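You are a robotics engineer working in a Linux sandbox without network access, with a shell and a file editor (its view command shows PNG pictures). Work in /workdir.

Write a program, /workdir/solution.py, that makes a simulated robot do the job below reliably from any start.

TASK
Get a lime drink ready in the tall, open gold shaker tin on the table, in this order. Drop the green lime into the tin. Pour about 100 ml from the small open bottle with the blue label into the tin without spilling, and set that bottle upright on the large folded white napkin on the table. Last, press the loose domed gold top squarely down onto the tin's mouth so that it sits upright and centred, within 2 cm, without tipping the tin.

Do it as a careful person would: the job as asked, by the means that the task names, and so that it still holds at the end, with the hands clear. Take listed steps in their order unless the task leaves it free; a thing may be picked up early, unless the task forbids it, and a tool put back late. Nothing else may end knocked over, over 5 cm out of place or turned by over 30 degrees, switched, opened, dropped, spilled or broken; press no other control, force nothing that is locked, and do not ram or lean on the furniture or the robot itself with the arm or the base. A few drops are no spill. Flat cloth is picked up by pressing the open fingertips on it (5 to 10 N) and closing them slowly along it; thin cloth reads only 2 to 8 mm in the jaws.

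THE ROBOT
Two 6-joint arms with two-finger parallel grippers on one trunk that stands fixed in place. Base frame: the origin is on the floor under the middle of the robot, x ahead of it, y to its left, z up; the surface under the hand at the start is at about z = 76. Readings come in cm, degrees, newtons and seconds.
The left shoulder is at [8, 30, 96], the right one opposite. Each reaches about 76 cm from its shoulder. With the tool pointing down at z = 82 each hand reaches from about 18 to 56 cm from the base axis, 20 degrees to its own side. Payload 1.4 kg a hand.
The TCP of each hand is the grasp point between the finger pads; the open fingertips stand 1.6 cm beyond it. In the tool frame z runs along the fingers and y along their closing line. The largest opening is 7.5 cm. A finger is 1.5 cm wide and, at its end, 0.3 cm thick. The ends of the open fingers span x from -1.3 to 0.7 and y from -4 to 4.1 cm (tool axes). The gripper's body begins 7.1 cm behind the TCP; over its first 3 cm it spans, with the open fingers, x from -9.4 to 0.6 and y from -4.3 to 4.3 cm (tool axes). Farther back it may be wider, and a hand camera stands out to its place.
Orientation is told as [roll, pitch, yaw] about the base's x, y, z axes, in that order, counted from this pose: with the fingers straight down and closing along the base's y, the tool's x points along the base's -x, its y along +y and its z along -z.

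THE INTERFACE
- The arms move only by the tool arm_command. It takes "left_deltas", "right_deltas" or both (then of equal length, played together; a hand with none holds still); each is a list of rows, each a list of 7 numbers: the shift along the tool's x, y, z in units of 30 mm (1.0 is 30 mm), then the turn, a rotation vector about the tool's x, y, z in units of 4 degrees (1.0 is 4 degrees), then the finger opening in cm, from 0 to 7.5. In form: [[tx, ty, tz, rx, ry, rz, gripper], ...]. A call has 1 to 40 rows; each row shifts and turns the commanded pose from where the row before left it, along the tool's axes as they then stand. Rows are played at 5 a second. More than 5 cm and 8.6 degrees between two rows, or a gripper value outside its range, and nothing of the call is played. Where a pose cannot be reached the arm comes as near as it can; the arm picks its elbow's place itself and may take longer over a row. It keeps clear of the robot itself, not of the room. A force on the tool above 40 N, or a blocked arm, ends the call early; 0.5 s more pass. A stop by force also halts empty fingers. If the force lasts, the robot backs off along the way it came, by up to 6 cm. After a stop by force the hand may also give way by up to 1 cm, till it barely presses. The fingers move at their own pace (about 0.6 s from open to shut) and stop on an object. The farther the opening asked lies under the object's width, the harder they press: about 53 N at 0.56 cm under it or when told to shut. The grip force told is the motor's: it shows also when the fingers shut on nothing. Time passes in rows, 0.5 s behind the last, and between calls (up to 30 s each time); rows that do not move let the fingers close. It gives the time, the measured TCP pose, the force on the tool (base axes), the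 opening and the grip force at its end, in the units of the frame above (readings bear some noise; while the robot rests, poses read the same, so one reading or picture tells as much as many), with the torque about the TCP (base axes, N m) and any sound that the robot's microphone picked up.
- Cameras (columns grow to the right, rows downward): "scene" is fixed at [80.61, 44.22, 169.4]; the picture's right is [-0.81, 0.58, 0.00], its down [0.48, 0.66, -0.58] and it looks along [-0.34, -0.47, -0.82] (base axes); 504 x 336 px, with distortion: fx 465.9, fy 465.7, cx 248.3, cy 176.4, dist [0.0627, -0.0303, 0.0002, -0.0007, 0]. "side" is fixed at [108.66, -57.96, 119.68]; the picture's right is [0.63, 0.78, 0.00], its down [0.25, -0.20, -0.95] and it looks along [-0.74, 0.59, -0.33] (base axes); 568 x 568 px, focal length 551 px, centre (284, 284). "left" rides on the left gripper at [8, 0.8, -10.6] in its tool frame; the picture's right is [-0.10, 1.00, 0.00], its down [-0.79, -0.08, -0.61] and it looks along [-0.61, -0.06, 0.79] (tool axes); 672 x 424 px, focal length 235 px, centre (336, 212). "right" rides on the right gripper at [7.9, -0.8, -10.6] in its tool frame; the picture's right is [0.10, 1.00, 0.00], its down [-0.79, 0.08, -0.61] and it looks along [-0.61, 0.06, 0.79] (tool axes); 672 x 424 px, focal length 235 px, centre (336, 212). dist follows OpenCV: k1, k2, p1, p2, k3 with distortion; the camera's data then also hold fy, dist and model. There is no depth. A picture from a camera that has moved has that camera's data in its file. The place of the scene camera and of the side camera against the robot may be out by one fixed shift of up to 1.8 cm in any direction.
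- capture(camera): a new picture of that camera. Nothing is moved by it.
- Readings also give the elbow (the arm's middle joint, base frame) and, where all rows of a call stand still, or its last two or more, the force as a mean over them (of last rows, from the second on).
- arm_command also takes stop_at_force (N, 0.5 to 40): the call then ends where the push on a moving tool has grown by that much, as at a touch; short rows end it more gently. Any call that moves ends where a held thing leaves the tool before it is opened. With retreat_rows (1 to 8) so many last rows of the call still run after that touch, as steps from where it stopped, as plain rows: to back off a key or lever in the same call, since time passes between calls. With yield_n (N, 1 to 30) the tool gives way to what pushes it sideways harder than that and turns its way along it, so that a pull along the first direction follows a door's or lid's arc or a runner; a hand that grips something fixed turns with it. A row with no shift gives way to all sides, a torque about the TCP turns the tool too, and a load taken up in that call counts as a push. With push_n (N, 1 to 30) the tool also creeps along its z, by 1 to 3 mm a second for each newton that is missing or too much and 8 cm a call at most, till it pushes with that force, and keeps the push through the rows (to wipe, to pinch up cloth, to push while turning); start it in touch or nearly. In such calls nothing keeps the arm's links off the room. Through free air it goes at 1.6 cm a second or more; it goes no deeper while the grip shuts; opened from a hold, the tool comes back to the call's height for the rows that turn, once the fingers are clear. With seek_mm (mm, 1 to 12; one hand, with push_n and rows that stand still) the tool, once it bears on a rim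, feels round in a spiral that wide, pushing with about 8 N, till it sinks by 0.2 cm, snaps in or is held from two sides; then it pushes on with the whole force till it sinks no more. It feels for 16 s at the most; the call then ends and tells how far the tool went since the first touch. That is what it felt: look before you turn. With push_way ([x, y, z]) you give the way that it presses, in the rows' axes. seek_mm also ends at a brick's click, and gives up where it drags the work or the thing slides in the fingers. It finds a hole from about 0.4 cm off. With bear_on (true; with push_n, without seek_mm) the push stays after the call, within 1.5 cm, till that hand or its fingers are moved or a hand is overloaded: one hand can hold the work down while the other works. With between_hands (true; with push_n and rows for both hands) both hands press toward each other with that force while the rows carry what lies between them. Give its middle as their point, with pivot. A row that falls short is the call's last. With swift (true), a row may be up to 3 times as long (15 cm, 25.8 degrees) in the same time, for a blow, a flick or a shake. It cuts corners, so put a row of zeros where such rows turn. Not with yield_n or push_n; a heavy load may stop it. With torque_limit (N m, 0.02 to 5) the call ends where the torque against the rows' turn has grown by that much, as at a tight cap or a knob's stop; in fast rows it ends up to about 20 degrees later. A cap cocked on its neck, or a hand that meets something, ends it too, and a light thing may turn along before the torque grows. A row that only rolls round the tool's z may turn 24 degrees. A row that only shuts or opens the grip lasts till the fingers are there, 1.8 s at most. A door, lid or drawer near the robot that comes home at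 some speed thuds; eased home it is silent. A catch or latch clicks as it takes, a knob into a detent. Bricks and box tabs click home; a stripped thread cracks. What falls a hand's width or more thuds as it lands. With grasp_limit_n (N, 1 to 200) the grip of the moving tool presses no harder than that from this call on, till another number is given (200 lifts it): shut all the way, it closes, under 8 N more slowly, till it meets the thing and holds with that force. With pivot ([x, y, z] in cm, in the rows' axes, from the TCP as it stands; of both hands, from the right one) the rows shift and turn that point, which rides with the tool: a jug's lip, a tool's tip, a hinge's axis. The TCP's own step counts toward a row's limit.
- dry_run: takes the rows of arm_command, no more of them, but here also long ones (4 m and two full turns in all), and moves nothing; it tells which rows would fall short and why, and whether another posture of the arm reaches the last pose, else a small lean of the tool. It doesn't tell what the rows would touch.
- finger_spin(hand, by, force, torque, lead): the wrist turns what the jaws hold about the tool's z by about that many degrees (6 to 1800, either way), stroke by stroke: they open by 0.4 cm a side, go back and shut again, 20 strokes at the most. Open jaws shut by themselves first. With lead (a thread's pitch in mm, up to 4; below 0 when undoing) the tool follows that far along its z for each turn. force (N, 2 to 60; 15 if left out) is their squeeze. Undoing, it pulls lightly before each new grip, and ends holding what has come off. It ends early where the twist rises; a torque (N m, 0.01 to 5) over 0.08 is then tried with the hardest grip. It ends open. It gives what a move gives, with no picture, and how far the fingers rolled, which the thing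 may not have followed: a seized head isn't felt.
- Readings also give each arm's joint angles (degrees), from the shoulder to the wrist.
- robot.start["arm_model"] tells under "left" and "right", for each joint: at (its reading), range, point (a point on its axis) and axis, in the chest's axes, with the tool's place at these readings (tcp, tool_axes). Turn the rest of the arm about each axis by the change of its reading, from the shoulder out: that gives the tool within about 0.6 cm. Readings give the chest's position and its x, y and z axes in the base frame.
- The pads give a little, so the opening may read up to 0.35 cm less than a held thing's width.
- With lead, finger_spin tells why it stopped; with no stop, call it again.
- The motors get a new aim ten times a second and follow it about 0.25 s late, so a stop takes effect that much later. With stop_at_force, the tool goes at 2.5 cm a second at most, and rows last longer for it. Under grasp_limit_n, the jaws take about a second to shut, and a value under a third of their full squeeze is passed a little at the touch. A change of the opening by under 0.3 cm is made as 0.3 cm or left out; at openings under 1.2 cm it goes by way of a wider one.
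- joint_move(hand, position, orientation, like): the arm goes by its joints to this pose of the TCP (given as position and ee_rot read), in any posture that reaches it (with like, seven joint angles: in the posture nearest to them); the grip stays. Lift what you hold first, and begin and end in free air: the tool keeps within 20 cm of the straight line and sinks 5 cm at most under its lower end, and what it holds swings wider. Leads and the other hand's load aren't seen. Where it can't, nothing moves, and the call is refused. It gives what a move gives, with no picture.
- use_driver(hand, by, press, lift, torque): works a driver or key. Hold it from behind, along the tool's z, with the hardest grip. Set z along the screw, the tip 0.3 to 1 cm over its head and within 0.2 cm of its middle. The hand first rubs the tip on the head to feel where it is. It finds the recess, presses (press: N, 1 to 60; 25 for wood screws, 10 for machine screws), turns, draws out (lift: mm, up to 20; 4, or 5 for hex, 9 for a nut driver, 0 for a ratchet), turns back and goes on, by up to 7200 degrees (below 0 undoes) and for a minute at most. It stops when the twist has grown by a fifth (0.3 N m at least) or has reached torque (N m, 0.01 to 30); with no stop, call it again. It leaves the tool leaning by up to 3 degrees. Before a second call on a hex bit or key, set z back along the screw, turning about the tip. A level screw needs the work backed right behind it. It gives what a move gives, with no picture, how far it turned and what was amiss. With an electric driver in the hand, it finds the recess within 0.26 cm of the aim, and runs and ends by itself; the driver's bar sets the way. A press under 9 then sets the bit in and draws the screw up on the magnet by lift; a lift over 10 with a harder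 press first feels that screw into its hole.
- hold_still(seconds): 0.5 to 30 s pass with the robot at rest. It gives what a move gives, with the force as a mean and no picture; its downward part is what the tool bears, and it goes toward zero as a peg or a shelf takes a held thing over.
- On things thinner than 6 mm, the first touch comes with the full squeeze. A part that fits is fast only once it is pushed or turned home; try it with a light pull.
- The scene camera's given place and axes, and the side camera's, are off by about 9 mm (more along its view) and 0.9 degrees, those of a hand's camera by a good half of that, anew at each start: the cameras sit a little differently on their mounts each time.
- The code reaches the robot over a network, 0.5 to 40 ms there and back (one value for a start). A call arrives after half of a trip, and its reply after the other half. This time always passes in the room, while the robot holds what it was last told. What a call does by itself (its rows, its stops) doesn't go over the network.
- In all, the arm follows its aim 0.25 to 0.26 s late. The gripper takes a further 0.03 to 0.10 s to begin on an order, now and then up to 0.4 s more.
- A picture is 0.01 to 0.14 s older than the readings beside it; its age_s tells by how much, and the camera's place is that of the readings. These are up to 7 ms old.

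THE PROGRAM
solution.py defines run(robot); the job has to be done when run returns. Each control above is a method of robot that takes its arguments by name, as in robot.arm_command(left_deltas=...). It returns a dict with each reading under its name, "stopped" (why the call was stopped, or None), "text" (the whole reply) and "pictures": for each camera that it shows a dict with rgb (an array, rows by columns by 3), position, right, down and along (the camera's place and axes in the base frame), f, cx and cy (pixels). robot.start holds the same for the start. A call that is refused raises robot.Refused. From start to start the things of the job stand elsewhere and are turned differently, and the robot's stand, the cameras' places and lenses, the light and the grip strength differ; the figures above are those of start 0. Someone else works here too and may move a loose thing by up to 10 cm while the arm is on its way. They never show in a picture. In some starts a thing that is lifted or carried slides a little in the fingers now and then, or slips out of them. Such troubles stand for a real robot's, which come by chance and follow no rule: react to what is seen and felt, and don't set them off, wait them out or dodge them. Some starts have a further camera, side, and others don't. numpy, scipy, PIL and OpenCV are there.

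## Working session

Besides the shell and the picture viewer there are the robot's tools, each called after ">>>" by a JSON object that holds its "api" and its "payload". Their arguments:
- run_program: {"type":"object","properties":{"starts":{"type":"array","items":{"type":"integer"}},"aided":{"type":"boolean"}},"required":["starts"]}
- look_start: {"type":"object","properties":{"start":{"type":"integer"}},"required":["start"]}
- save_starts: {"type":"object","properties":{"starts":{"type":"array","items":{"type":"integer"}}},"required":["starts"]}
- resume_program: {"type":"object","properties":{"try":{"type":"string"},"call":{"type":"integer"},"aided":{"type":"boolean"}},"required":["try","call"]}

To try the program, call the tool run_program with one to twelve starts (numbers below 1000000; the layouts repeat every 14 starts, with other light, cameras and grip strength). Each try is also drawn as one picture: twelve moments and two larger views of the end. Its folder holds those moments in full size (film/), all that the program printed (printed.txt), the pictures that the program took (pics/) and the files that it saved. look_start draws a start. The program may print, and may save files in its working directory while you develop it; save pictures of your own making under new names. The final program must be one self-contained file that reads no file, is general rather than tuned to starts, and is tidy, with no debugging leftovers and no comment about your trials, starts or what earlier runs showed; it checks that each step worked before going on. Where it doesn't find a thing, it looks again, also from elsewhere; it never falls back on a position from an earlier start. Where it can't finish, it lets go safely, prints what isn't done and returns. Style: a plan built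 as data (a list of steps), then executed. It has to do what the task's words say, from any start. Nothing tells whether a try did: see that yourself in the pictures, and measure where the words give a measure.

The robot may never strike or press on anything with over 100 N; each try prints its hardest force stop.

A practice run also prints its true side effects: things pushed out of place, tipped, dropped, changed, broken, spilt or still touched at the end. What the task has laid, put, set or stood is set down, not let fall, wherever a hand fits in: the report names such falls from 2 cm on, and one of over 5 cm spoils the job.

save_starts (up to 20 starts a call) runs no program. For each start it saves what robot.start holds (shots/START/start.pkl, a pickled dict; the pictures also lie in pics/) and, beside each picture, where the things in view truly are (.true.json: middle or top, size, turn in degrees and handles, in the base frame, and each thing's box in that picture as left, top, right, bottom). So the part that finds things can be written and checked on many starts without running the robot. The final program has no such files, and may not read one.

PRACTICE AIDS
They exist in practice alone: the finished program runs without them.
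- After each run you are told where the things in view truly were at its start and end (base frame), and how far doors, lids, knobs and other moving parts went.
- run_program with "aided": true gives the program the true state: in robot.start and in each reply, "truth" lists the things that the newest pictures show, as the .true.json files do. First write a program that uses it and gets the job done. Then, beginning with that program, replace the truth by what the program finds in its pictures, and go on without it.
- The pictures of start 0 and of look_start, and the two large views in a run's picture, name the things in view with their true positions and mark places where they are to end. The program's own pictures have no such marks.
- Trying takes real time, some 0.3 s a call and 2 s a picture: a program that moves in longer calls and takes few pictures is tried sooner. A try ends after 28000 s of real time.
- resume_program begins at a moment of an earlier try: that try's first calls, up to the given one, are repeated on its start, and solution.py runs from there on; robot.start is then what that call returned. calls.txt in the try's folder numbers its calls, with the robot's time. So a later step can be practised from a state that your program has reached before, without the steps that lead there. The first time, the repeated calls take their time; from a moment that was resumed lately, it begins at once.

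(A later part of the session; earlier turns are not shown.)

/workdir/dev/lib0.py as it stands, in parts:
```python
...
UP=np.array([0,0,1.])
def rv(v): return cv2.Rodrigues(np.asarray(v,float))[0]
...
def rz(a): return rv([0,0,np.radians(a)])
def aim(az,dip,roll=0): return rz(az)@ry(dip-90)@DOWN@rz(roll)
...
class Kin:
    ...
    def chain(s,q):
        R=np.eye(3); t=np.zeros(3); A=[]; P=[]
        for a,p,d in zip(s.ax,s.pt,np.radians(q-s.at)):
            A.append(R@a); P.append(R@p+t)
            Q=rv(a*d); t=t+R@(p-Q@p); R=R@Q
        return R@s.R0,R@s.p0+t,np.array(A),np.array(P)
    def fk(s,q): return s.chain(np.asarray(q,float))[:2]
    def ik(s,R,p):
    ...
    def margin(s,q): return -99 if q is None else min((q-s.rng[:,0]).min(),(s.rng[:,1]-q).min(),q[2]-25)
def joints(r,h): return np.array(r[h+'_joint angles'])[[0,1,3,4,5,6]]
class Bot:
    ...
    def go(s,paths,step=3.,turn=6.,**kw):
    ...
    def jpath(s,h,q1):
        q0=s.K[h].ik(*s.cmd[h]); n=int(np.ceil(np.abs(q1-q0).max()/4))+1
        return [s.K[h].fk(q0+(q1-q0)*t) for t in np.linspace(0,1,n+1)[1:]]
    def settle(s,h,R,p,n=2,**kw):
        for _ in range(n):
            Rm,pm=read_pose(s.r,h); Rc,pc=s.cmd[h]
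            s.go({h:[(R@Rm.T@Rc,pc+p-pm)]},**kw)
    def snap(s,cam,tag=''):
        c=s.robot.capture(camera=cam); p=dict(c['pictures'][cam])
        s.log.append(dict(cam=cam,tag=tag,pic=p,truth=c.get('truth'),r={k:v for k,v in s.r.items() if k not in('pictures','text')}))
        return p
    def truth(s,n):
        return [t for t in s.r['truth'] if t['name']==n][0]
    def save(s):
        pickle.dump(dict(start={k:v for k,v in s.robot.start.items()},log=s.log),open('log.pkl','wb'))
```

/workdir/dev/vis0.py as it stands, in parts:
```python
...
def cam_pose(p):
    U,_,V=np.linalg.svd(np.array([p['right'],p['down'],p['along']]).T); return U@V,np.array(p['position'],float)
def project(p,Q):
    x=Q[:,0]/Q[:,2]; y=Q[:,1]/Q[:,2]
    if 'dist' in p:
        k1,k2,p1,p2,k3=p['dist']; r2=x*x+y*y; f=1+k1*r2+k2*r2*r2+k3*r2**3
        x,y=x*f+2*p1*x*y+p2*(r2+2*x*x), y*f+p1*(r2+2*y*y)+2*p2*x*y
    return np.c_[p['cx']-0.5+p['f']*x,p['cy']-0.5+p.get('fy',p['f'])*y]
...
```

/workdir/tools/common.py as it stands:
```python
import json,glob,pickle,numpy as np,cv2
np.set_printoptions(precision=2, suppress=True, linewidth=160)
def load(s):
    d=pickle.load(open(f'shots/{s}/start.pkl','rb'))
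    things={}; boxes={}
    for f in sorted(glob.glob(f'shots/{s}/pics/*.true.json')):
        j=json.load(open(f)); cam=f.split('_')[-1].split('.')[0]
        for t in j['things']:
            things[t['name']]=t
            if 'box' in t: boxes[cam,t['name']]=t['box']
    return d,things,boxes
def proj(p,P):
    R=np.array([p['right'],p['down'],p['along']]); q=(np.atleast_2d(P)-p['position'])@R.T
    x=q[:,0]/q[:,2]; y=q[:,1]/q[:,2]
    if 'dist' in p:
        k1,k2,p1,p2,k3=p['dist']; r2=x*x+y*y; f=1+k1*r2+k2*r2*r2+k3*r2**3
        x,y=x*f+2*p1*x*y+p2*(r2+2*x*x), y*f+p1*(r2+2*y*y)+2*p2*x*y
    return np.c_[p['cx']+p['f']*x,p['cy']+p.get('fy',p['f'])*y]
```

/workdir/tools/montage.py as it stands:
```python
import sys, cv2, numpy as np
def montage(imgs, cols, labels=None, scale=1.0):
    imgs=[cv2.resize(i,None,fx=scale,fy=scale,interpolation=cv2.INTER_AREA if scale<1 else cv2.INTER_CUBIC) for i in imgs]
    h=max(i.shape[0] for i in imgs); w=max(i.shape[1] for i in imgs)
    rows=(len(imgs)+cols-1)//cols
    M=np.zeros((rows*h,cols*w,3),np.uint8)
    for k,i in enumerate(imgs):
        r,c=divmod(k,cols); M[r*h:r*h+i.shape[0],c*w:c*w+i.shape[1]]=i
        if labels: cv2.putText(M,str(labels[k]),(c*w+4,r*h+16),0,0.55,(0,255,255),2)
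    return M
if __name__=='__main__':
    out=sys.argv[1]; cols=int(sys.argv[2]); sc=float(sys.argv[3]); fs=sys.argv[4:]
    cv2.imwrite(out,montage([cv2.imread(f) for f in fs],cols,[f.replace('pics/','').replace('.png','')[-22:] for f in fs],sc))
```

View /workdir/out/m1.png

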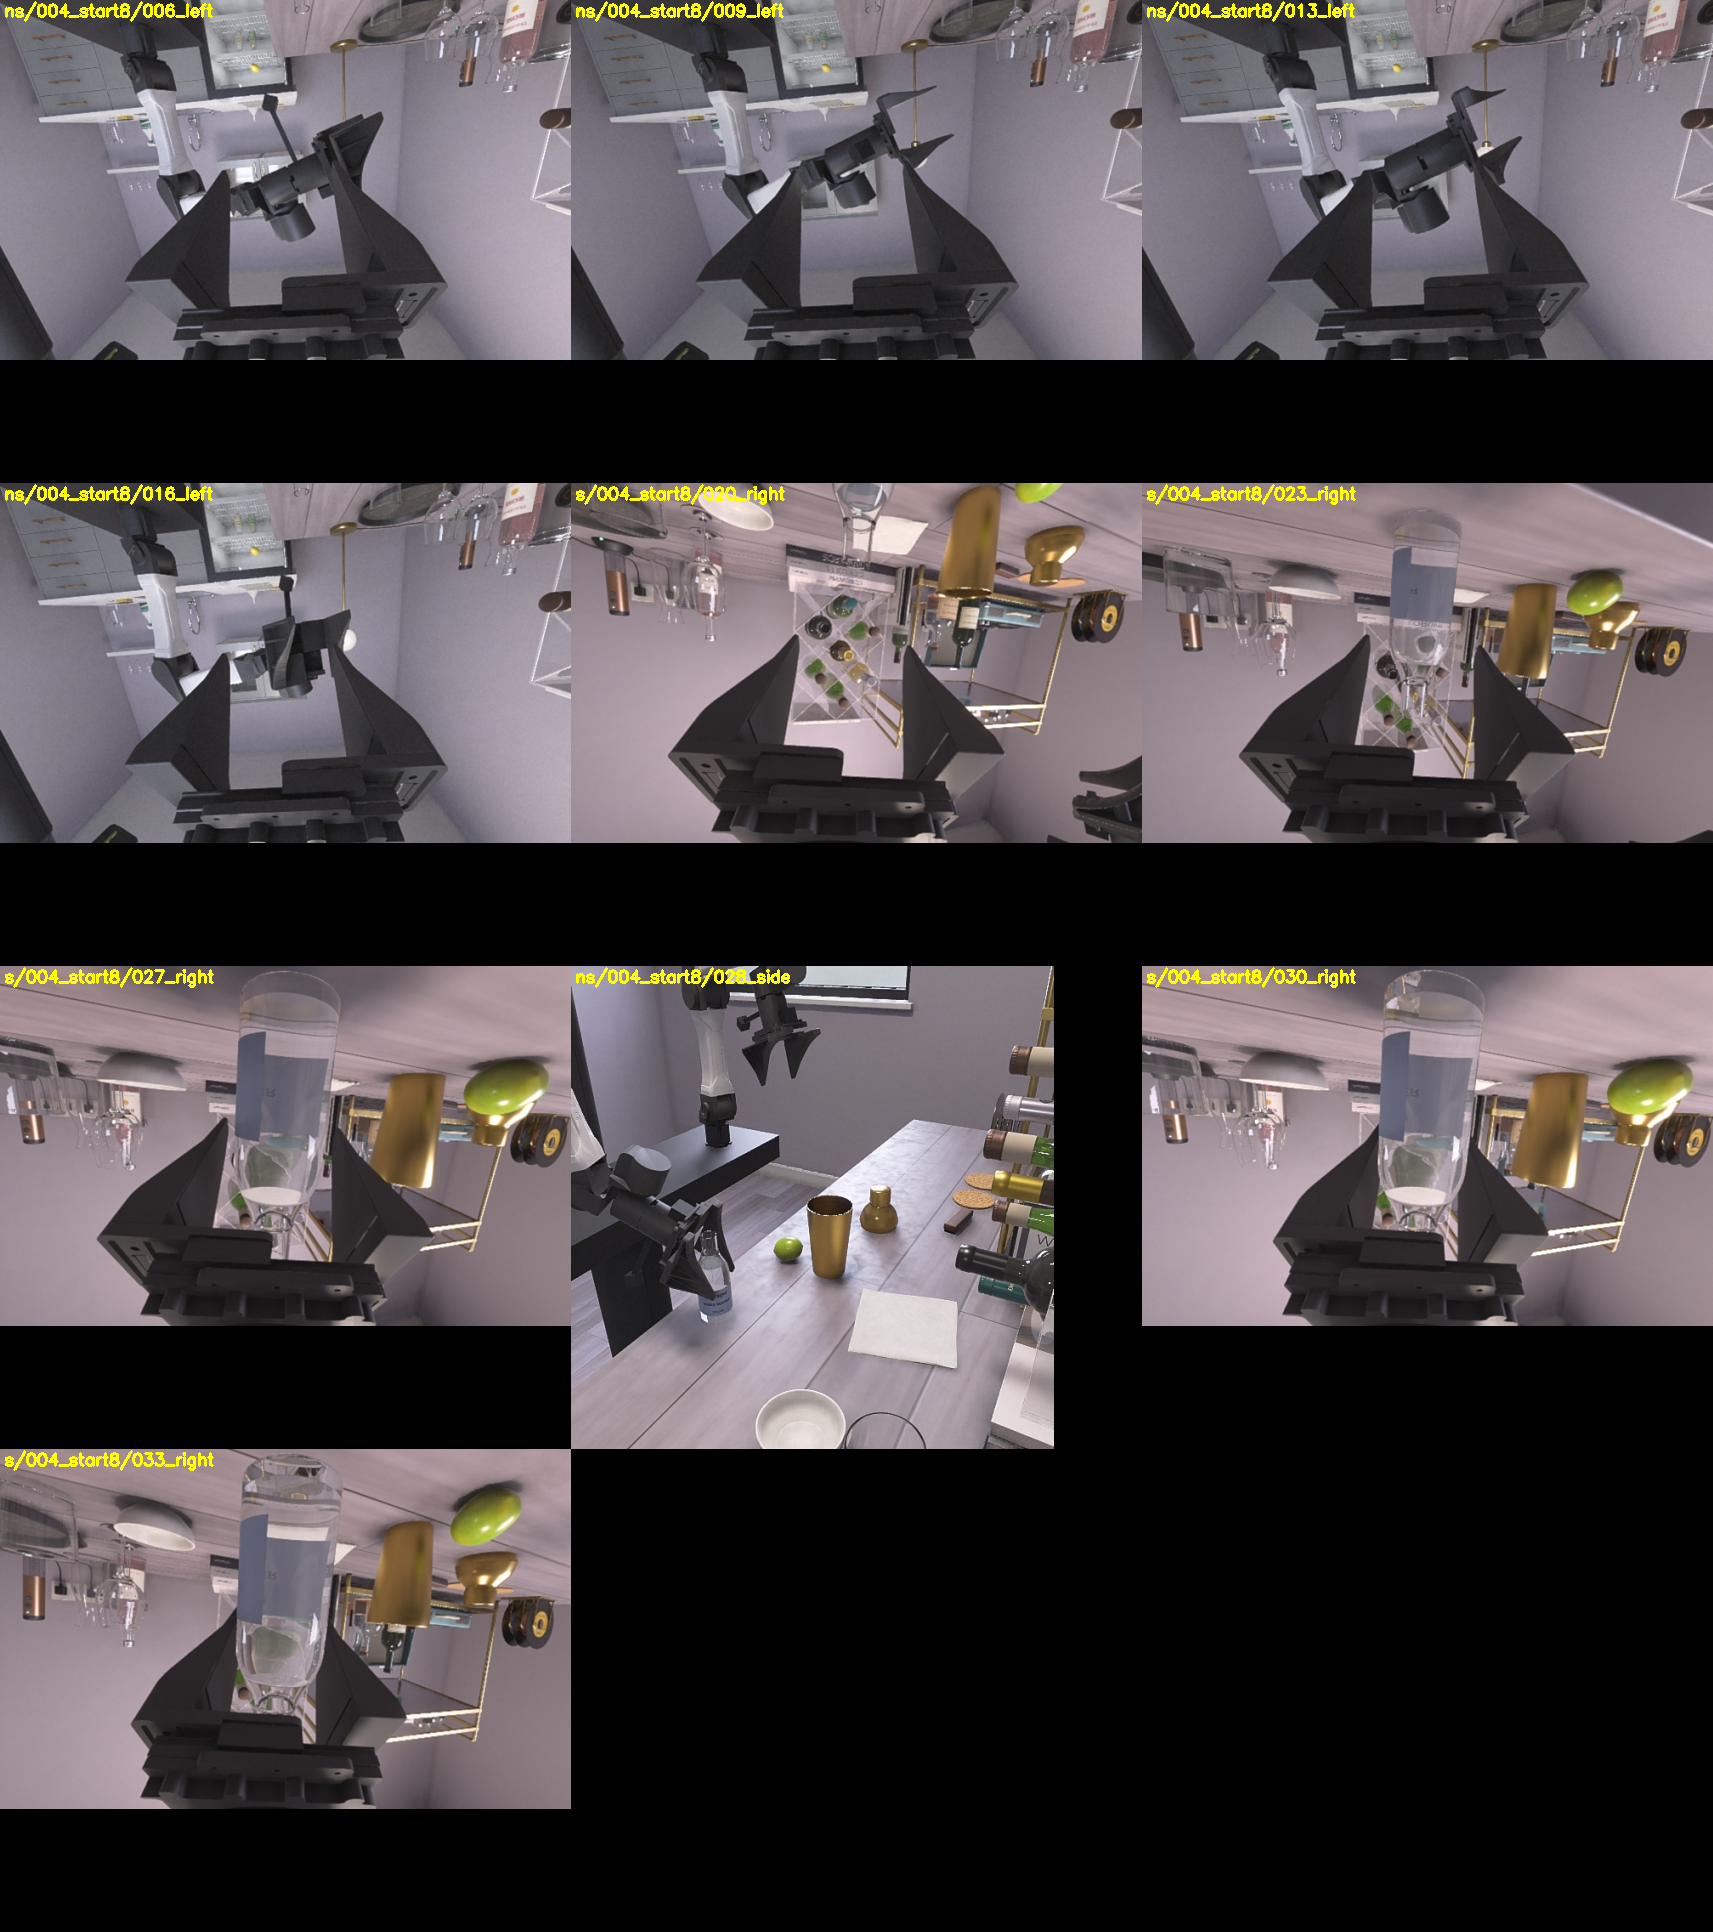

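```bash
cd /workdir; cat > dev/t7.py <<'E'
import sys,json; sys.path[:0]=['/workdir/dev','/workdir/tools']
from vis0 import *; from montage import montage
from common import load
d,T,B=load(8); K=Kin(d,'left')
x=np.array([0.25,-0.36,0.77,-4.3,2.25,-0.12,-0.73,-0.24,-0.12,0.28,0.29,0.28,-1.69,-0.32,0.46])
ims=[]
for f,R,p,pl in(('006',aim(0,20,0),[50,-12,110.],'xz'),('009',aim(0,20,90),[50,-12,110.],'yz'),('013',aim(0,20,-90),[50,-12,110.],'yz'),('016',aim(70,10,0),[42,-6,112.],'xy')):
    j=json.load(open(f'runs/004_start8/pics/{f}_left.json')); im=cv2.imread(f'runs/004_start8/pics/{f}_left.png'); Rc,pc=cam_pose(j)
    Rm=np.array([[-0.0998,0.995,0],[-0.789,-0.079,-0.609],[-0.606,-0.061,0.793]]).T; Rt=Rc@Rm.T; pt=pc-Rt@[8,.8,-10.6]
    q=K.ik(Rt,pt); R1,p1=K.fk(q+x[:6]); Rc=R1@rv(np.radians(x[6:9]))@Rm; pc=p1+R1@(np.array([8,.8,-10.6])+x[9:12])+x[12:]
    sc=5; im=cv2.resize((255*(im/255.)**0.55).astype(np.uint8),None,fx=sc,fy=sc,interpolation=cv2.INTER_CUBIC)
    def px(P): return tuple(np.round((project(j,(np.array([R@P+p])-pc)@Rc)[0]+.5)*sc).astype(int).tolist())
    a,b={'xz':(0,2),'yz':(1,2),'xy':(0,1)}[pl]
    ra=range(-14,11,2) if pl!='yz' else range(-10,11,2); rb=range(-28,3,2) if pl!='xy' else range(-10,11,2)
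    for u in ra:
        for v in rb:
            P=np.array([-4.4,0,0.]) if pl=='yz' else np.array([0,0,-7.]) if pl=='xy' else np.zeros(3); P[a]=u;P[b]=v
            cv2.circle(im,px(P),4 if u==0 or v==0 else 2,(0,0,255) if u%10 or v%10 else (0,255,255),-1)
    ims.append(im[80*sc:290*sc,270*sc:460*sc])
cv2.imwrite('out/m1.png',montage(ims,2,None,0.8))
E
python3 dev/t7.py
```

```text
(no output)
```

View /workdir/out/m1.png

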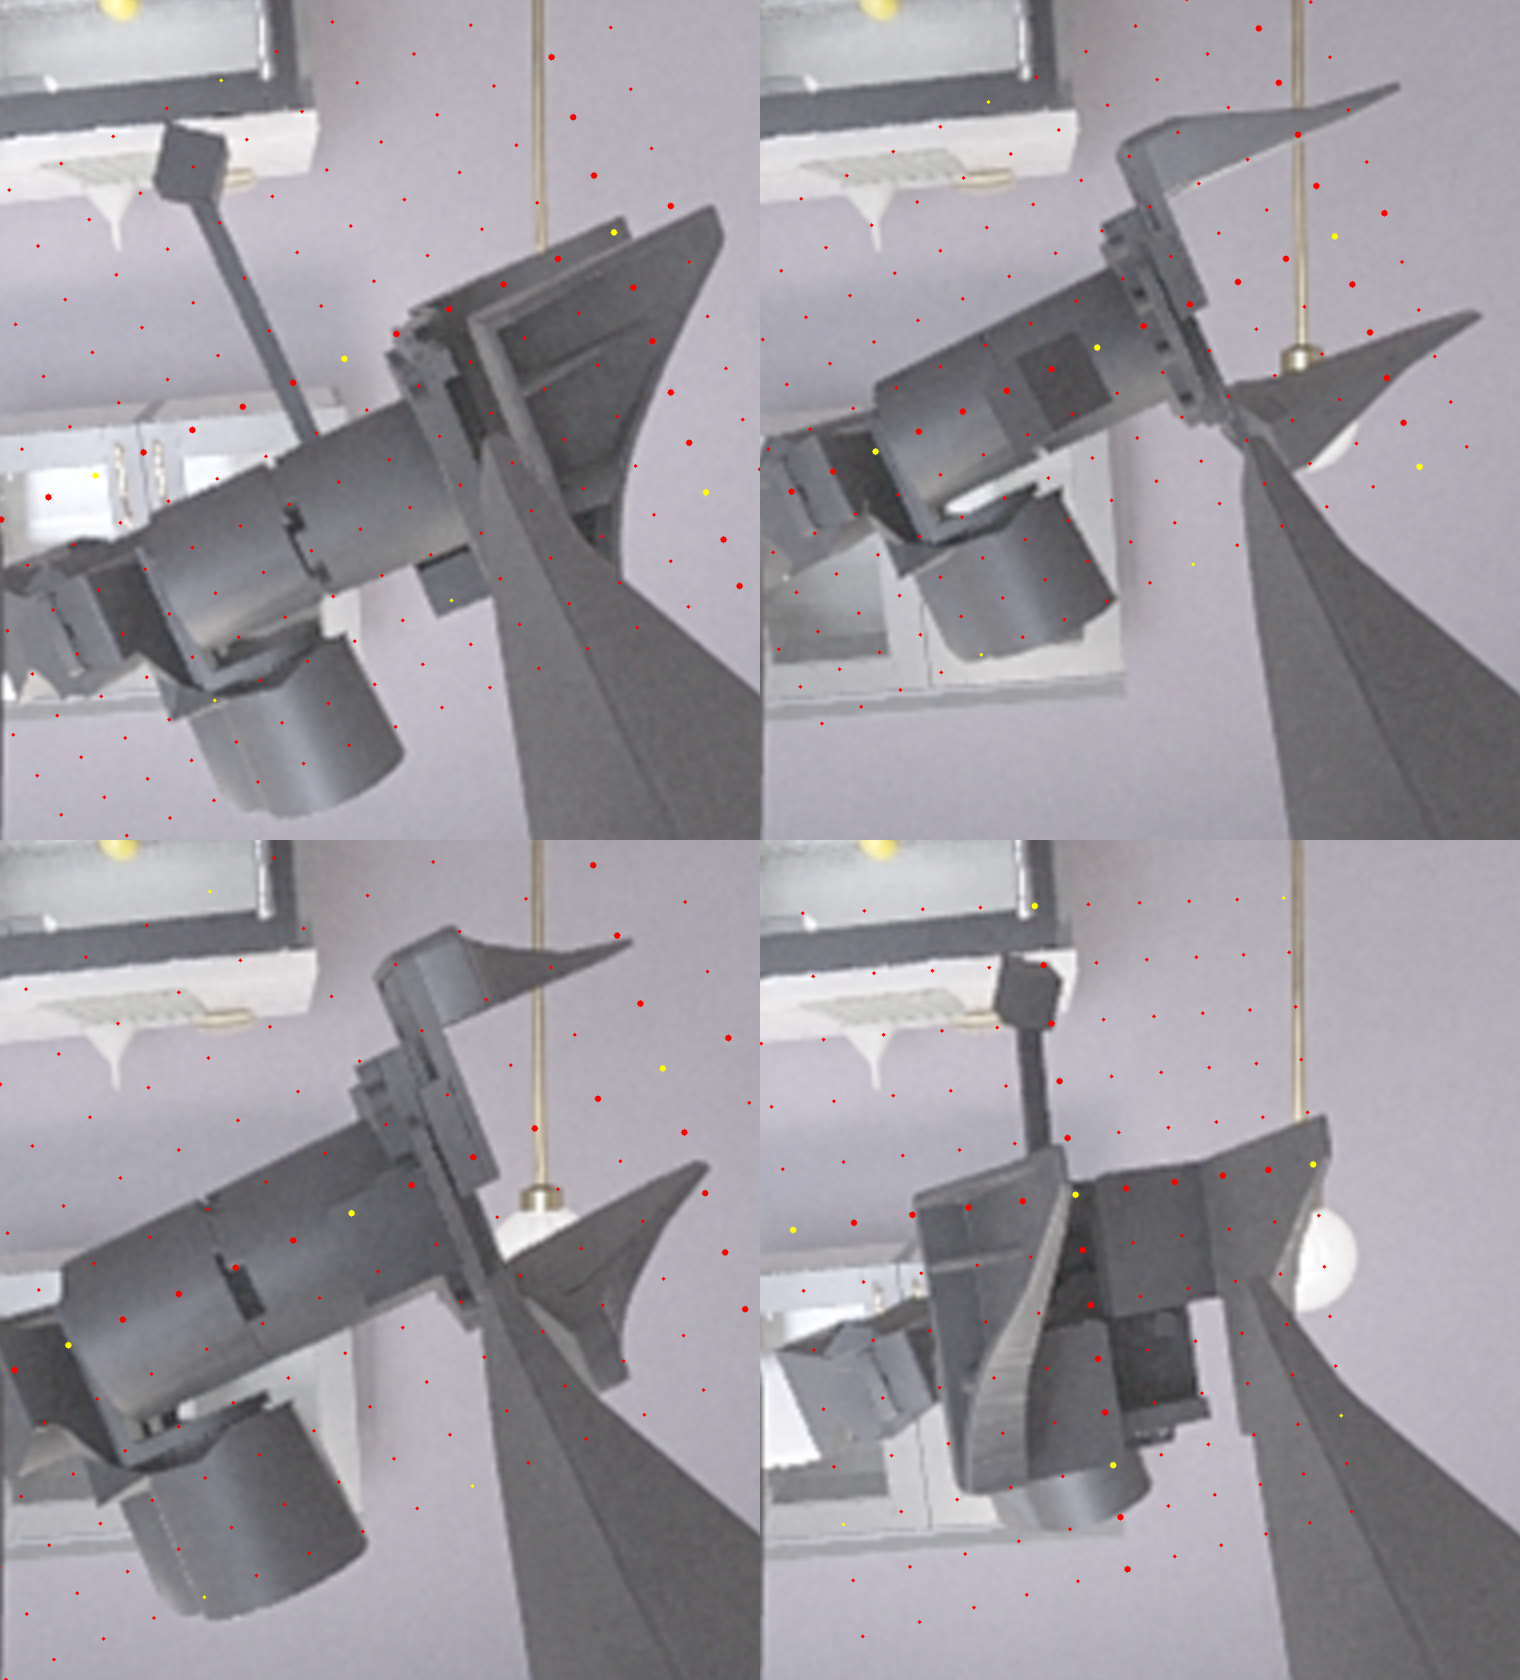

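```bash
cd /workdir; cat > dev/exp2.py <<'E'
CAL={'left':(np.array([0.25,-0.36,0.77,-4.3,2.25,-0.12]),np.array([-1.69,-0.32,0.46])),'right':(np.array([0.55,-0.34,0.31,0.71,2.2,0.12]),np.array([0.15,0.04,0.21]))}
KP=np.array([80,80,80,10,10,10.])
def run(robot):
    b=Bot(robot); load=[0,np.zeros(3)]; bias=np.zeros(6)
    def tq(h,q):
        R,p,A,P=b.K[h].chain(q); c=p+R@load[1]
        return np.array([np.cross(c-P[j],[0,0,-1.])@A[j]/100 for j in range(6)])
    def qof(h,R,p):
        q=b.K[h].ik(R,p-CAL[h][1]); assert q is not None
        if b.K[h].margin(q)<2: print('margin',q)
        return q-CAL[h][0]
    def nom(h,R,p):
        q=qof(h,R,p)
        return b.K[h].fk(q-np.degrees(tq(h,q)*load[0]/KP)+bias if h=='right' else q)
    def rep(tag,want=None):
        q=joints(b.r,'right'); qc=b.K['right'].ik(*b.cmd['right'])
        print(tag,round(b.r['time_s'],1),'q',q,'sag',q-qc,'tq',tq('right',q)*10,'F',b.r['right_ft_force'],'err',None if want is None else q-qof('right',*want))
    def look(h,cam,tgt,roll=0):
        v=np.array(tgt,float)-cam; az=np.degrees(np.arctan2(v[1],v[0])); dip=np.degrees(np.arctan2(-v[2],np.hypot(*v[:2])))
        R=aim(az,dip+18,roll); return R,cam-R@[8,0,-10.6]
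    b.go({h:[(b.cmd[h][0],b.cmd[h][1]+[0,0,11.5])] for h in b.K})
    home=np.array([20,0,80,85,90,0.])
    b.go({h:b.jpath(h,home) for h in b.K}); b.snap('left','survey'); b.snap('right','survey')
    bo=np.array(b.truth('soda water bottle')['centre']); tin=np.array(b.truth('cocktail shaker')['centre'])
    h='right'; az=25; dip=20; R=aim(az,dip); g=np.array([bo[0],bo[1],84.4]); f=rz(az)@[1,0,0]
    b.go({h:b.jpath(h,qof(h,R,g-f*6+[0,0,14]))}); rep('pre')
    b.go({h:[nom(h,R,g-f*6+[0,0,1])]}); b.snap(h,'pre'); rep('pre')
    b.go({h:[nom(h,R,g)]},step=1.5); b.settle(h,*nom(h,R,g)); b.snap(h,'at'); rep('at')
    b.grip[h]=0; b.go({h:[b.cmd[h]]*4}); b.snap(h,'held')
    Rg,pg=R,g; pb=Rg.T@(np.array([bo[0],bo[1],76])-pg); load[:]=[3.5,Rg.T@[0,0,-2.5]]
    b.go({h:[nom(h,R,g+[0,0,1]),nom(h,R,g+[0,0,10])]},step=1.5); b.snap(h,'lift'); print(b.truth('soda water bottle'),b.r[h+'_grip_width']); rep('lift',(R,g+[0,0,10]))
    az2=22; d=rz(az2)@[0,1,0]; ax=np.cross(UP,d)
    def pour(th):
        Q=rv(ax*np.radians(th)); R=Q@aim(az2,dip); k=np.clip((62-th)/62,0,1)
        lip=np.array([tin[0],tin[1],96.0])-d*(1.0+9*k*k)+[0,0,8*k]
        return R,lip-Q@(d*1.2+[0,0,16.2])-R@pb
    b.go({h:[nom(h,*pour(0))]}); rep('p0',pour(0))
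    b.go({'left':b.jpath('left',qof('left',*look('left',np.array([35,24,106.]),[tin[0],tin[1],94])))})
    b.snap(h,'p0'); b.snap('left','p0')
    b.go({h:[nom(h,*pour(t)) for t in range(4,57,4)]}); rep(56,pour(56))
    th=56
    for t in (60,64,68,72,76,80,82,84):
        bias+=0.7*(qof(h,*pour(th))-joints(b.r,h))
        b.go({h:[nom(h,*pour(x)) for x in np.arange(th+1,t+.1,1)]}); th=t; rep(t,pour(t))
        b.snap(h,f'p{t}a'); b.snap('left',f'p{t}a'); b.r=robot.hold_still(seconds=3); b.snap(h,f'p{t}'); b.snap('side',f'p{t}'); rep(t,pour(t))
        print([ (k,b.r[k]) for k in b.r if 'sound' in k or 'hear' in k],b.truth('soda water bottle')['centre'],b.truth('soda water bottle')['tilt'],b.truth('cocktail shaker')['centre'])
    b.go({h:[nom(h,*pour(t)) for t in range(84,-1,-4)]}); b.snap(h,'after'); b.snap('left','after'); b.snap('side','after'); rep('after',pour(0))
    b.save(); print(b.truth('soda water bottle'),b.truth('cocktail shaker'))
E
cat dev/lib0.py dev/exp2.py > solution.py
```

```text
(no output)
```

>>> {"api": "run_program", "payload": {"starts": [8], "aided": true}}

```text
start 8: the program ran to its end; ended at 70 s after 72 calls; force stops 0; side effects: mixer is still touched; picture: runs/005_start8/film.png
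truly, at the start (base frame, cm): lime middle [42.8, 4.9, 78.3], turned 28.0 degrees; cocktail shaker middle [52.0, 5.0, 83.1], turned -90.0 degrees; soda water bottle middle [42.1, -16.6, 84.1], turned 48.0 degrees; folded napkin middle [70.5, -3.1, 76.3], turned -164.0 degrees; shaker top middle [53.4, 26.3, 80.6], turned -127.0 degrees; dip dish middle [67.0, -31.0, 78.0], turned -90.0 degrees; record brush middle [69.0, 35.0, 77.1], turned -98.0 degrees; tumbler middle [68.0, -46.0, 80.6], turned -90.0 degrees; coaster middle [69.0, 49.0, 76.3], turned -80.0 degrees; wine glass middle [81.0, -41.0, 86.2], turned -90.0 degrees; coaster middle [69.0, 61.0, 76.3], turned -90.0 degrees
truly, at the end (base frame, cm): lime middle [42.8, 4.9, 78.3], turned 28.0 degrees; cocktail shaker middle [51.9, 5.1, 83.1], turned -92.0 degrees; soda water bottle middle [56.3, -5.0, 95.0], turned 45.0 degrees; folded napkin middle [70.5, -3.1, 76.3], turned -164.0 degrees; shaker top middle [53.4, 26.3, 80.6], turned -127.0 degrees; screw cap middle [81.2, 2.4, 97.5], turned 90.0 degrees; screw cap middle [82.1, -5.3, 90.0], turned 90.0 degrees; foil capsule middle [81.9, -12.9, 97.9], turned 90.0 degrees; foil capsule middle [83.4, -5.3, 105.1], turned 90.0 degrees; screw cap middle [80.3, 2.4, 112.7], turned 90.0 degrees; screw cap middle [81.2, -12.9, 112.7], turned 90.0 degrees; dip dish middle [67.0, -31.0, 78.0], turned -90.0 degrees; screw cap middle [81.2, -5.3, 120.2], turned 90.0 degrees; booklet middle [91.6, 12.8, 85.5], turned 0.0 degrees; wine list middle [92.4, 11.3, 85.5], its own corners [[83.3, 11.4, 76.4], [101.5, 11.4, 76.4], [101.5, 11.6, 94.6], [83.3, 11.7, 94.6]], 4% lying open; booklet middle [92.2, 14.2, 85.5], turned 0.0 degrees
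truly, parts that move: middle table drawer slides from 0 (shut) to 330 (open) mm: 0 at the start, 0 to 0 on the way, 0 at the end
0.19  0.64] F [0.3, -0.8, -2.2] err [-0.19 -0.08 -0.27  0.24 -0.57  0.08]
72 45.9 q [ 42.1  40.4 107.4 -50.6 126.9 -68. ] sag [-0.34  0.51  0.48  4.23 -1.32  1.7 ] tq [ 0.    5.24  3.53  1.72 -0.19  0.64] F [0.1, -0.2, -1.2] err [-0.19 -0.08 -0.17  0.24 -0.57  0.08]
[] [55.5, -3.0, 94.3] 72 [52.0, 5.0, 83.1]
76 47.3 q [ 42.5  41.1 107.4 -53.5 128.3 -73. ] sag [-0.22  0.63  0.33  3.68 -0.83  1.6 ] tq [ 0.    5.22  3.48  1.69 -0.14  0.65] F [1.5, -0.2, -1.8] err [ 0.06  0.1  -0.19 -0.45  0.23 -0.1 ]
76 50.8 q [ 42.5  41.1 107.4 -53.5 128.3 -73. ] sag [-0.22  0.63  0.33  3.68 -0.83  1.6 ] tq [ 0.    5.22  3.48  1.69 -0.14  0.65] F [1.3, -0.3, -1.0] err [ 0.06  0.1  -0.19 -0.45  0.23 -0.1 ]
[] [55.4, -3.1, 94.9] 77 [52.0, 5.0, 83.1]
80 52.2 q [ 42.6  41.5 107.4 -55.4 128.7 -78. ] sag [-0.2   0.54  0.19  3.74 -0.66  1.42] tq [ 0.    5.21  3.46  1.68 -0.1   0.66] F [0.8, -0.2, -1.2] err [ 0.03 -0.06 -0.19 -0.06  0.15 -0.23]
80 55.7 q [ 42.6  41.5 107.5 -55.4 128.7 -78. ] sag [-0.2   0.54  0.29  3.74 -0.66  1.42] tq [ 0.    5.21  3.46  1.68 -0.1   0.66] F [-0.5, -0.9, -1.7] err [ 0.03 -0.06 -0.09 -0.06  0.15 -0.23]
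[] [55.4, -3.1, 95.5] 81 [52.0, 5.0, 83.1]
82 56.7 q [ 42.6  41.7 107.5 -56.5 128.9 -80.1] sag [-0.25  0.4   0.22  3.76 -0.5   1.62] tq [ 0.    5.2   3.45  1.68 -0.08  0.67] F [-0.6, -0.9, -1.0] err [-0.03 -0.15 -0.09  0.01  0.15  0.13]
82 60.2 q [ 42.7  41.8 107.5 -56.5 128.9 -80.1] sag [-0.15  0.5   0.22  3.76 -0.5   1.62] tq [ 0.    5.2   3.44  1.68 -0.08  0.67] F [-0.2, -1.6, -0.5] err [ 0.07 -0.05 -0.09  0.01  0.15  0.13]
[] [55.4, -3.1, 95.7] 83 [52.0, 5.0, 83.1]
84 61.2 q [ 42.7  42.1 107.7 -58.3 129.2 -83. ] sag [-0.16  0.47  0.37  3.14 -0.21  1.28] tq [ 0.    5.19  3.42  1.67 -0.04  0.67] F [-2.2, -3.6, 1.0] err [ 0.01 -0.05  0.12 -0.61  0.29 -0.31]
84 64.7 q [ 42.6  42.1 107.7 -58.3 129.1 -83. ] sag [-0.26  0.47  0.37  3.14 -0.31  1.28] tq [ 0.    5.19  3.42  1.67 -0.04  0.67] F [-0.9, -1.6, -0.9] err [-0.09 -0.05  0.12 -0.61  0.19 -0.31]
[] [55.3, -3.2, 96.1] 85 [52.0, 5.0, 83.1]
after 69.7 q [ 27.4  25.2 108.1 -24.2  93.8   1.4] sag [ 0.21  2.01  0.5   2.88  0.34 -0.16] tq [ 0.    5.45  4.32  2.13 -0.03 -0.  ] F [2.7, 1.4, -4.1] err [ 0.39  1.45  0.02 -1.77  0.77 -0.39]
{'name': 'soda water bottle', 'centre': [56.3, -5.0, 95.0], 'size': [5.4, 5.4, 16.2], 'yaw': 45.0, 'tilt': 1, 'foot_top_z': [86.8, 103.2]} {'name': 'cocktail shaker', 'centre': [51.9, 5.1, 83.1], 'size': [8.4, 8.2, 14.2], 'yaw': -92.0, 'tilt': 0, 'foot_top_z': [76.0, 90.2]}
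```

```bash
cd /workdir; cut -c1-230 runs/005_start8/printed.txt | head -16; python3 - <<'E'
import sys,pickle; sys.path[:0]=['/workdir/dev','/workdir/tools']
from montage import *
L=pickle.load(open('runs/005_start8/log.pkl','rb'))['log']
print([(i,l['cam'][0],l['tag']) for i,l in enumerate(L)])
sel=[i for i,l in enumerate(L) if l['cam']=='right' and l['tag'] in('lift','p60','p68','p72a','p72','p76','p80','p84a','p84','after')]
cv2.imwrite('out/m1.png',montage([L[i]['pic']['rgb'][0:330,240:440,::-1] for i in sel],5,[L[i]['tag'] for i in sel],1.7))
E
```

```text
pre 9.4 q [ 15.  -33.1 153.8 -10.8  79.1  -3.2] sag [ 0.17  0.25 -0.33  0.39  0.34  0.24] tq [ 0.    3.06  4.5   2.09  0.1  -0.01] F [-0.7, 2.1, 1.5] err None
pre 10.9 q [ 14.5   8.8 171.7 -71.2  78.5  -3.5] sag [-0.33  0.47 -0.43 -0.33 -0.26 -0.06] tq [ 0.    3.08  2.68  2.1   0.1  -0.  ] F [0.0, 0.2, 4.7] err None
at 13.9 q [ 17.3  19.7 158.7 -68.4  81.3  -2.5] sag [ 0.12 -0.67  0.    0.83  0.29 -0.17] tq [ 0.    3.65  2.76  2.09  0.08 -0.  ] F [-1.8, -0.8, 1.6] err None
{'name': 'soda water bottle', 'centre': [41.9, -16.5, 93.7], 'size': [5.4, 5.4, 16.2], 'yaw': 48.0, 'tilt': 0, 'foot_top_z': [85.6, 101.8]} 5.26
lift 18.0 q [ 17.1  -8.8 151.4 -32.9  80.9  -2.4] sag [-0.09  1.71  1.37  3.31  0.09  0.21] tq [ 0.    3.66  4.06  2.1   0.08 -0.01] F [-2.6, -0.3, -6.4] err [-0.08  0.85  0.25 -0.88 -0.07  0.22]
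p0 19.9 q [ 26.9  23.1 108.1 -22.9  92.4   1.3] sag [-0.11  0.65  1.22  3.72 -0.66 -0.5 ] tq [ 0.    5.42  4.39  2.15 -0.02 -0.01] F [-8.9, -5.1, -3.7] err [-0.11 -0.65  0.02 -0.47 -0.63 -0.49]
56 26.3 q [ 41.3  36.7 107.3 -41.5 123.3 -49.2] sag [-0.21  0.38  1.08  3.79 -1.19  1.51] tq [ 0.    5.28  3.71  1.78 -0.3   0.55] F [0.6, -0.5, -1.2] err [-0.23 -0.89  0.05  0.33 -0.58  0.39]
60 27.6 q [ 41.8  38.5 107.3 -43.7 125.2 -54. ] sag [-0.14  0.4   0.96  4.38 -0.76  1.52] tq [ 0.    5.25  3.6   1.73 -0.3   0.58] F [1.2, 0.5, -2.8] err [ 0.01 -0.24 -0.1   0.73  0.21  0.07]
60 31.1 q [ 41.9  38.5 107.3 -43.9 125.2 -54. ] sag [-0.04  0.4   0.96  4.18 -0.76  1.52] tq [ 0.    5.25  3.61  1.73 -0.3   0.58] F [-1.5, -2.1, -1.8] err [ 0.11 -0.24 -0.1   0.53  0.21  0.07]
[] [55.1, -2.7, 93.0] 61 [52.0, 5.0, 83.1]
64 32.5 q [ 42.   39.6 107.3 -46.8 125.9 -58.6] sag [-0.04  0.53  0.77  3.93 -0.79  1.6 ] tq [ 0.    5.25  3.57  1.73 -0.26  0.6 ] F [-1.3, -0.7, -1.5] err [ 0.02  0.06 -0.21 -0.06 -0.02  0.06]
64 36.1 q [ 42.   39.6 107.3 -46.8 125.9 -58.6] sag [-0.04  0.53  0.77  3.93 -0.79  1.6 ] tq [ 0.    5.25  3.57  1.73 -0.26  0.6 ] F [-1.2, -1.5, -1.6] err [ 0.02  0.06 -0.21 -0.06 -0.02  0.06]
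[] [55.2, -2.7, 93.2] 65 [52.0, 5.0, 83.1]
68 37.4 q [ 42.   40.1 107.3 -48.6 126.6 -63.4] sag [-0.19  0.62  0.58  4.05 -0.87  1.56] tq [ 0.    5.24  3.54  1.72 -0.23  0.62] F [-1.1, -1.3, -2.1] err [-0.14  0.11 -0.24  0.13 -0.15 -0.06]
68 41.0 q [ 42.   40.1 107.3 -48.6 126.6 -63.4] sag [-0.19  0.62  0.58  4.05 -0.87  1.56] tq [ 0.    5.24  3.54  1.72 -0.23  0.62] F [-0.8, -1.6, -1.2] err [-0.14  0.11 -0.24  0.13 -0.15 -0.06]
[] [55.4, -3.0, 93.6] 69 [52.0, 5.0, 83.1]
[(0, 'l', 'survey'), (1, 'r', 'survey'), (2, 'r', 'pre'), (3, 'r', 'at'), (4, 'r', 'held'), (5, 'r', 'lift'), (6, 'r', 'p0'), (7, 'l', 'p0'), (8, 'r', 'p60a'), (9, 'l', 'p60a'), (10, 'r', 'p60'), (11, 's', 'p60'), (12, 'r', 'p64a'), (13, 'l', 'p64a'), (14, 'r', 'p64'), (15, 's', 'p64'), (16, 'r', 'p68a'), (17, 'l', 'p68a'), (18, 'r', 'p68'), (19, 's', 'p68'), (20, 'r', 'p72a'), (21, 'l', 'p72a'), (22, 'r', 'p72'), (23, 's', 'p72'), (24, 'r', 'p76a'), (25, 'l', 'p76a'), (26, 'r', 'p76'), (27, 's', 'p76'), (28, 'r', 'p80a'), (29, 'l', 'p80a'), (30, 'r', 'p80'), (31, 's', 'p80'), (32, 'r', 'p82a'), (33, 'l', 'p82a'), (34, 'r', 'p82'), (35, 's', 'p82'), (36, 'r', 'p84a'), (37, 'l', 'p84a'), (38, 'r', 'p84'), (39, 's', 'p84'), (40, 'r', 'after'), (41, 'l', 'after'), (42, 's', 'after')]
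```

View /workdir/out/m1.png

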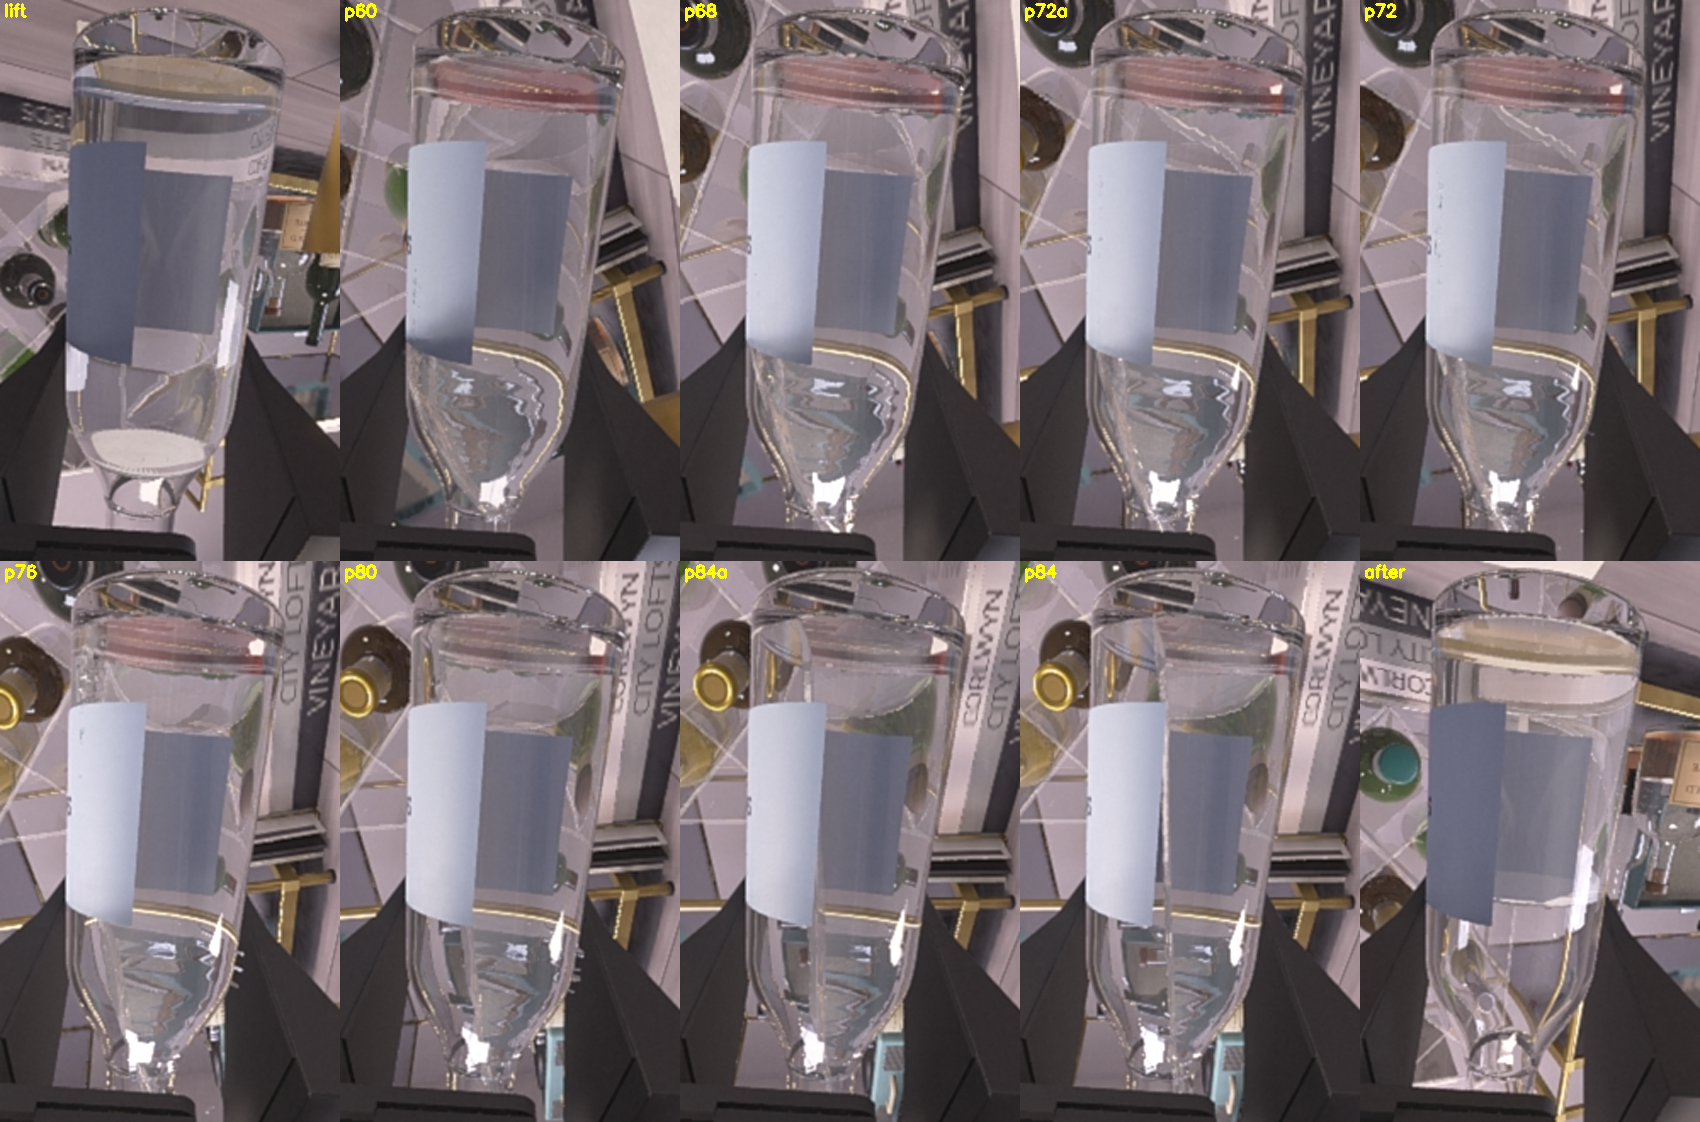

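```bash
cd /workdir; python3 - <<'E'
import sys,pickle; sys.path[:0]=['/workdir/dev','/workdir/tools']
from montage import *
L=pickle.load(open('runs/005_start8/log.pkl','rb'))['log']
a=[L[i]['pic']['rgb'][20:260,220:460,::-1] for i in (7,21,29,37)]+[L[i]['pic']['rgb'][170:410,130:370,::-1] for i in (23,31,39,42)]
cv2.imwrite('out/m1.png',montage(a,4,[L[i]['tag'] for i in (7,21,29,37,23,31,39,42)],1.8))
cv2.imwrite('out/m2.png',L[36]['pic']['rgb'][:,:,::-1])
E
```

```text
(no output)
```

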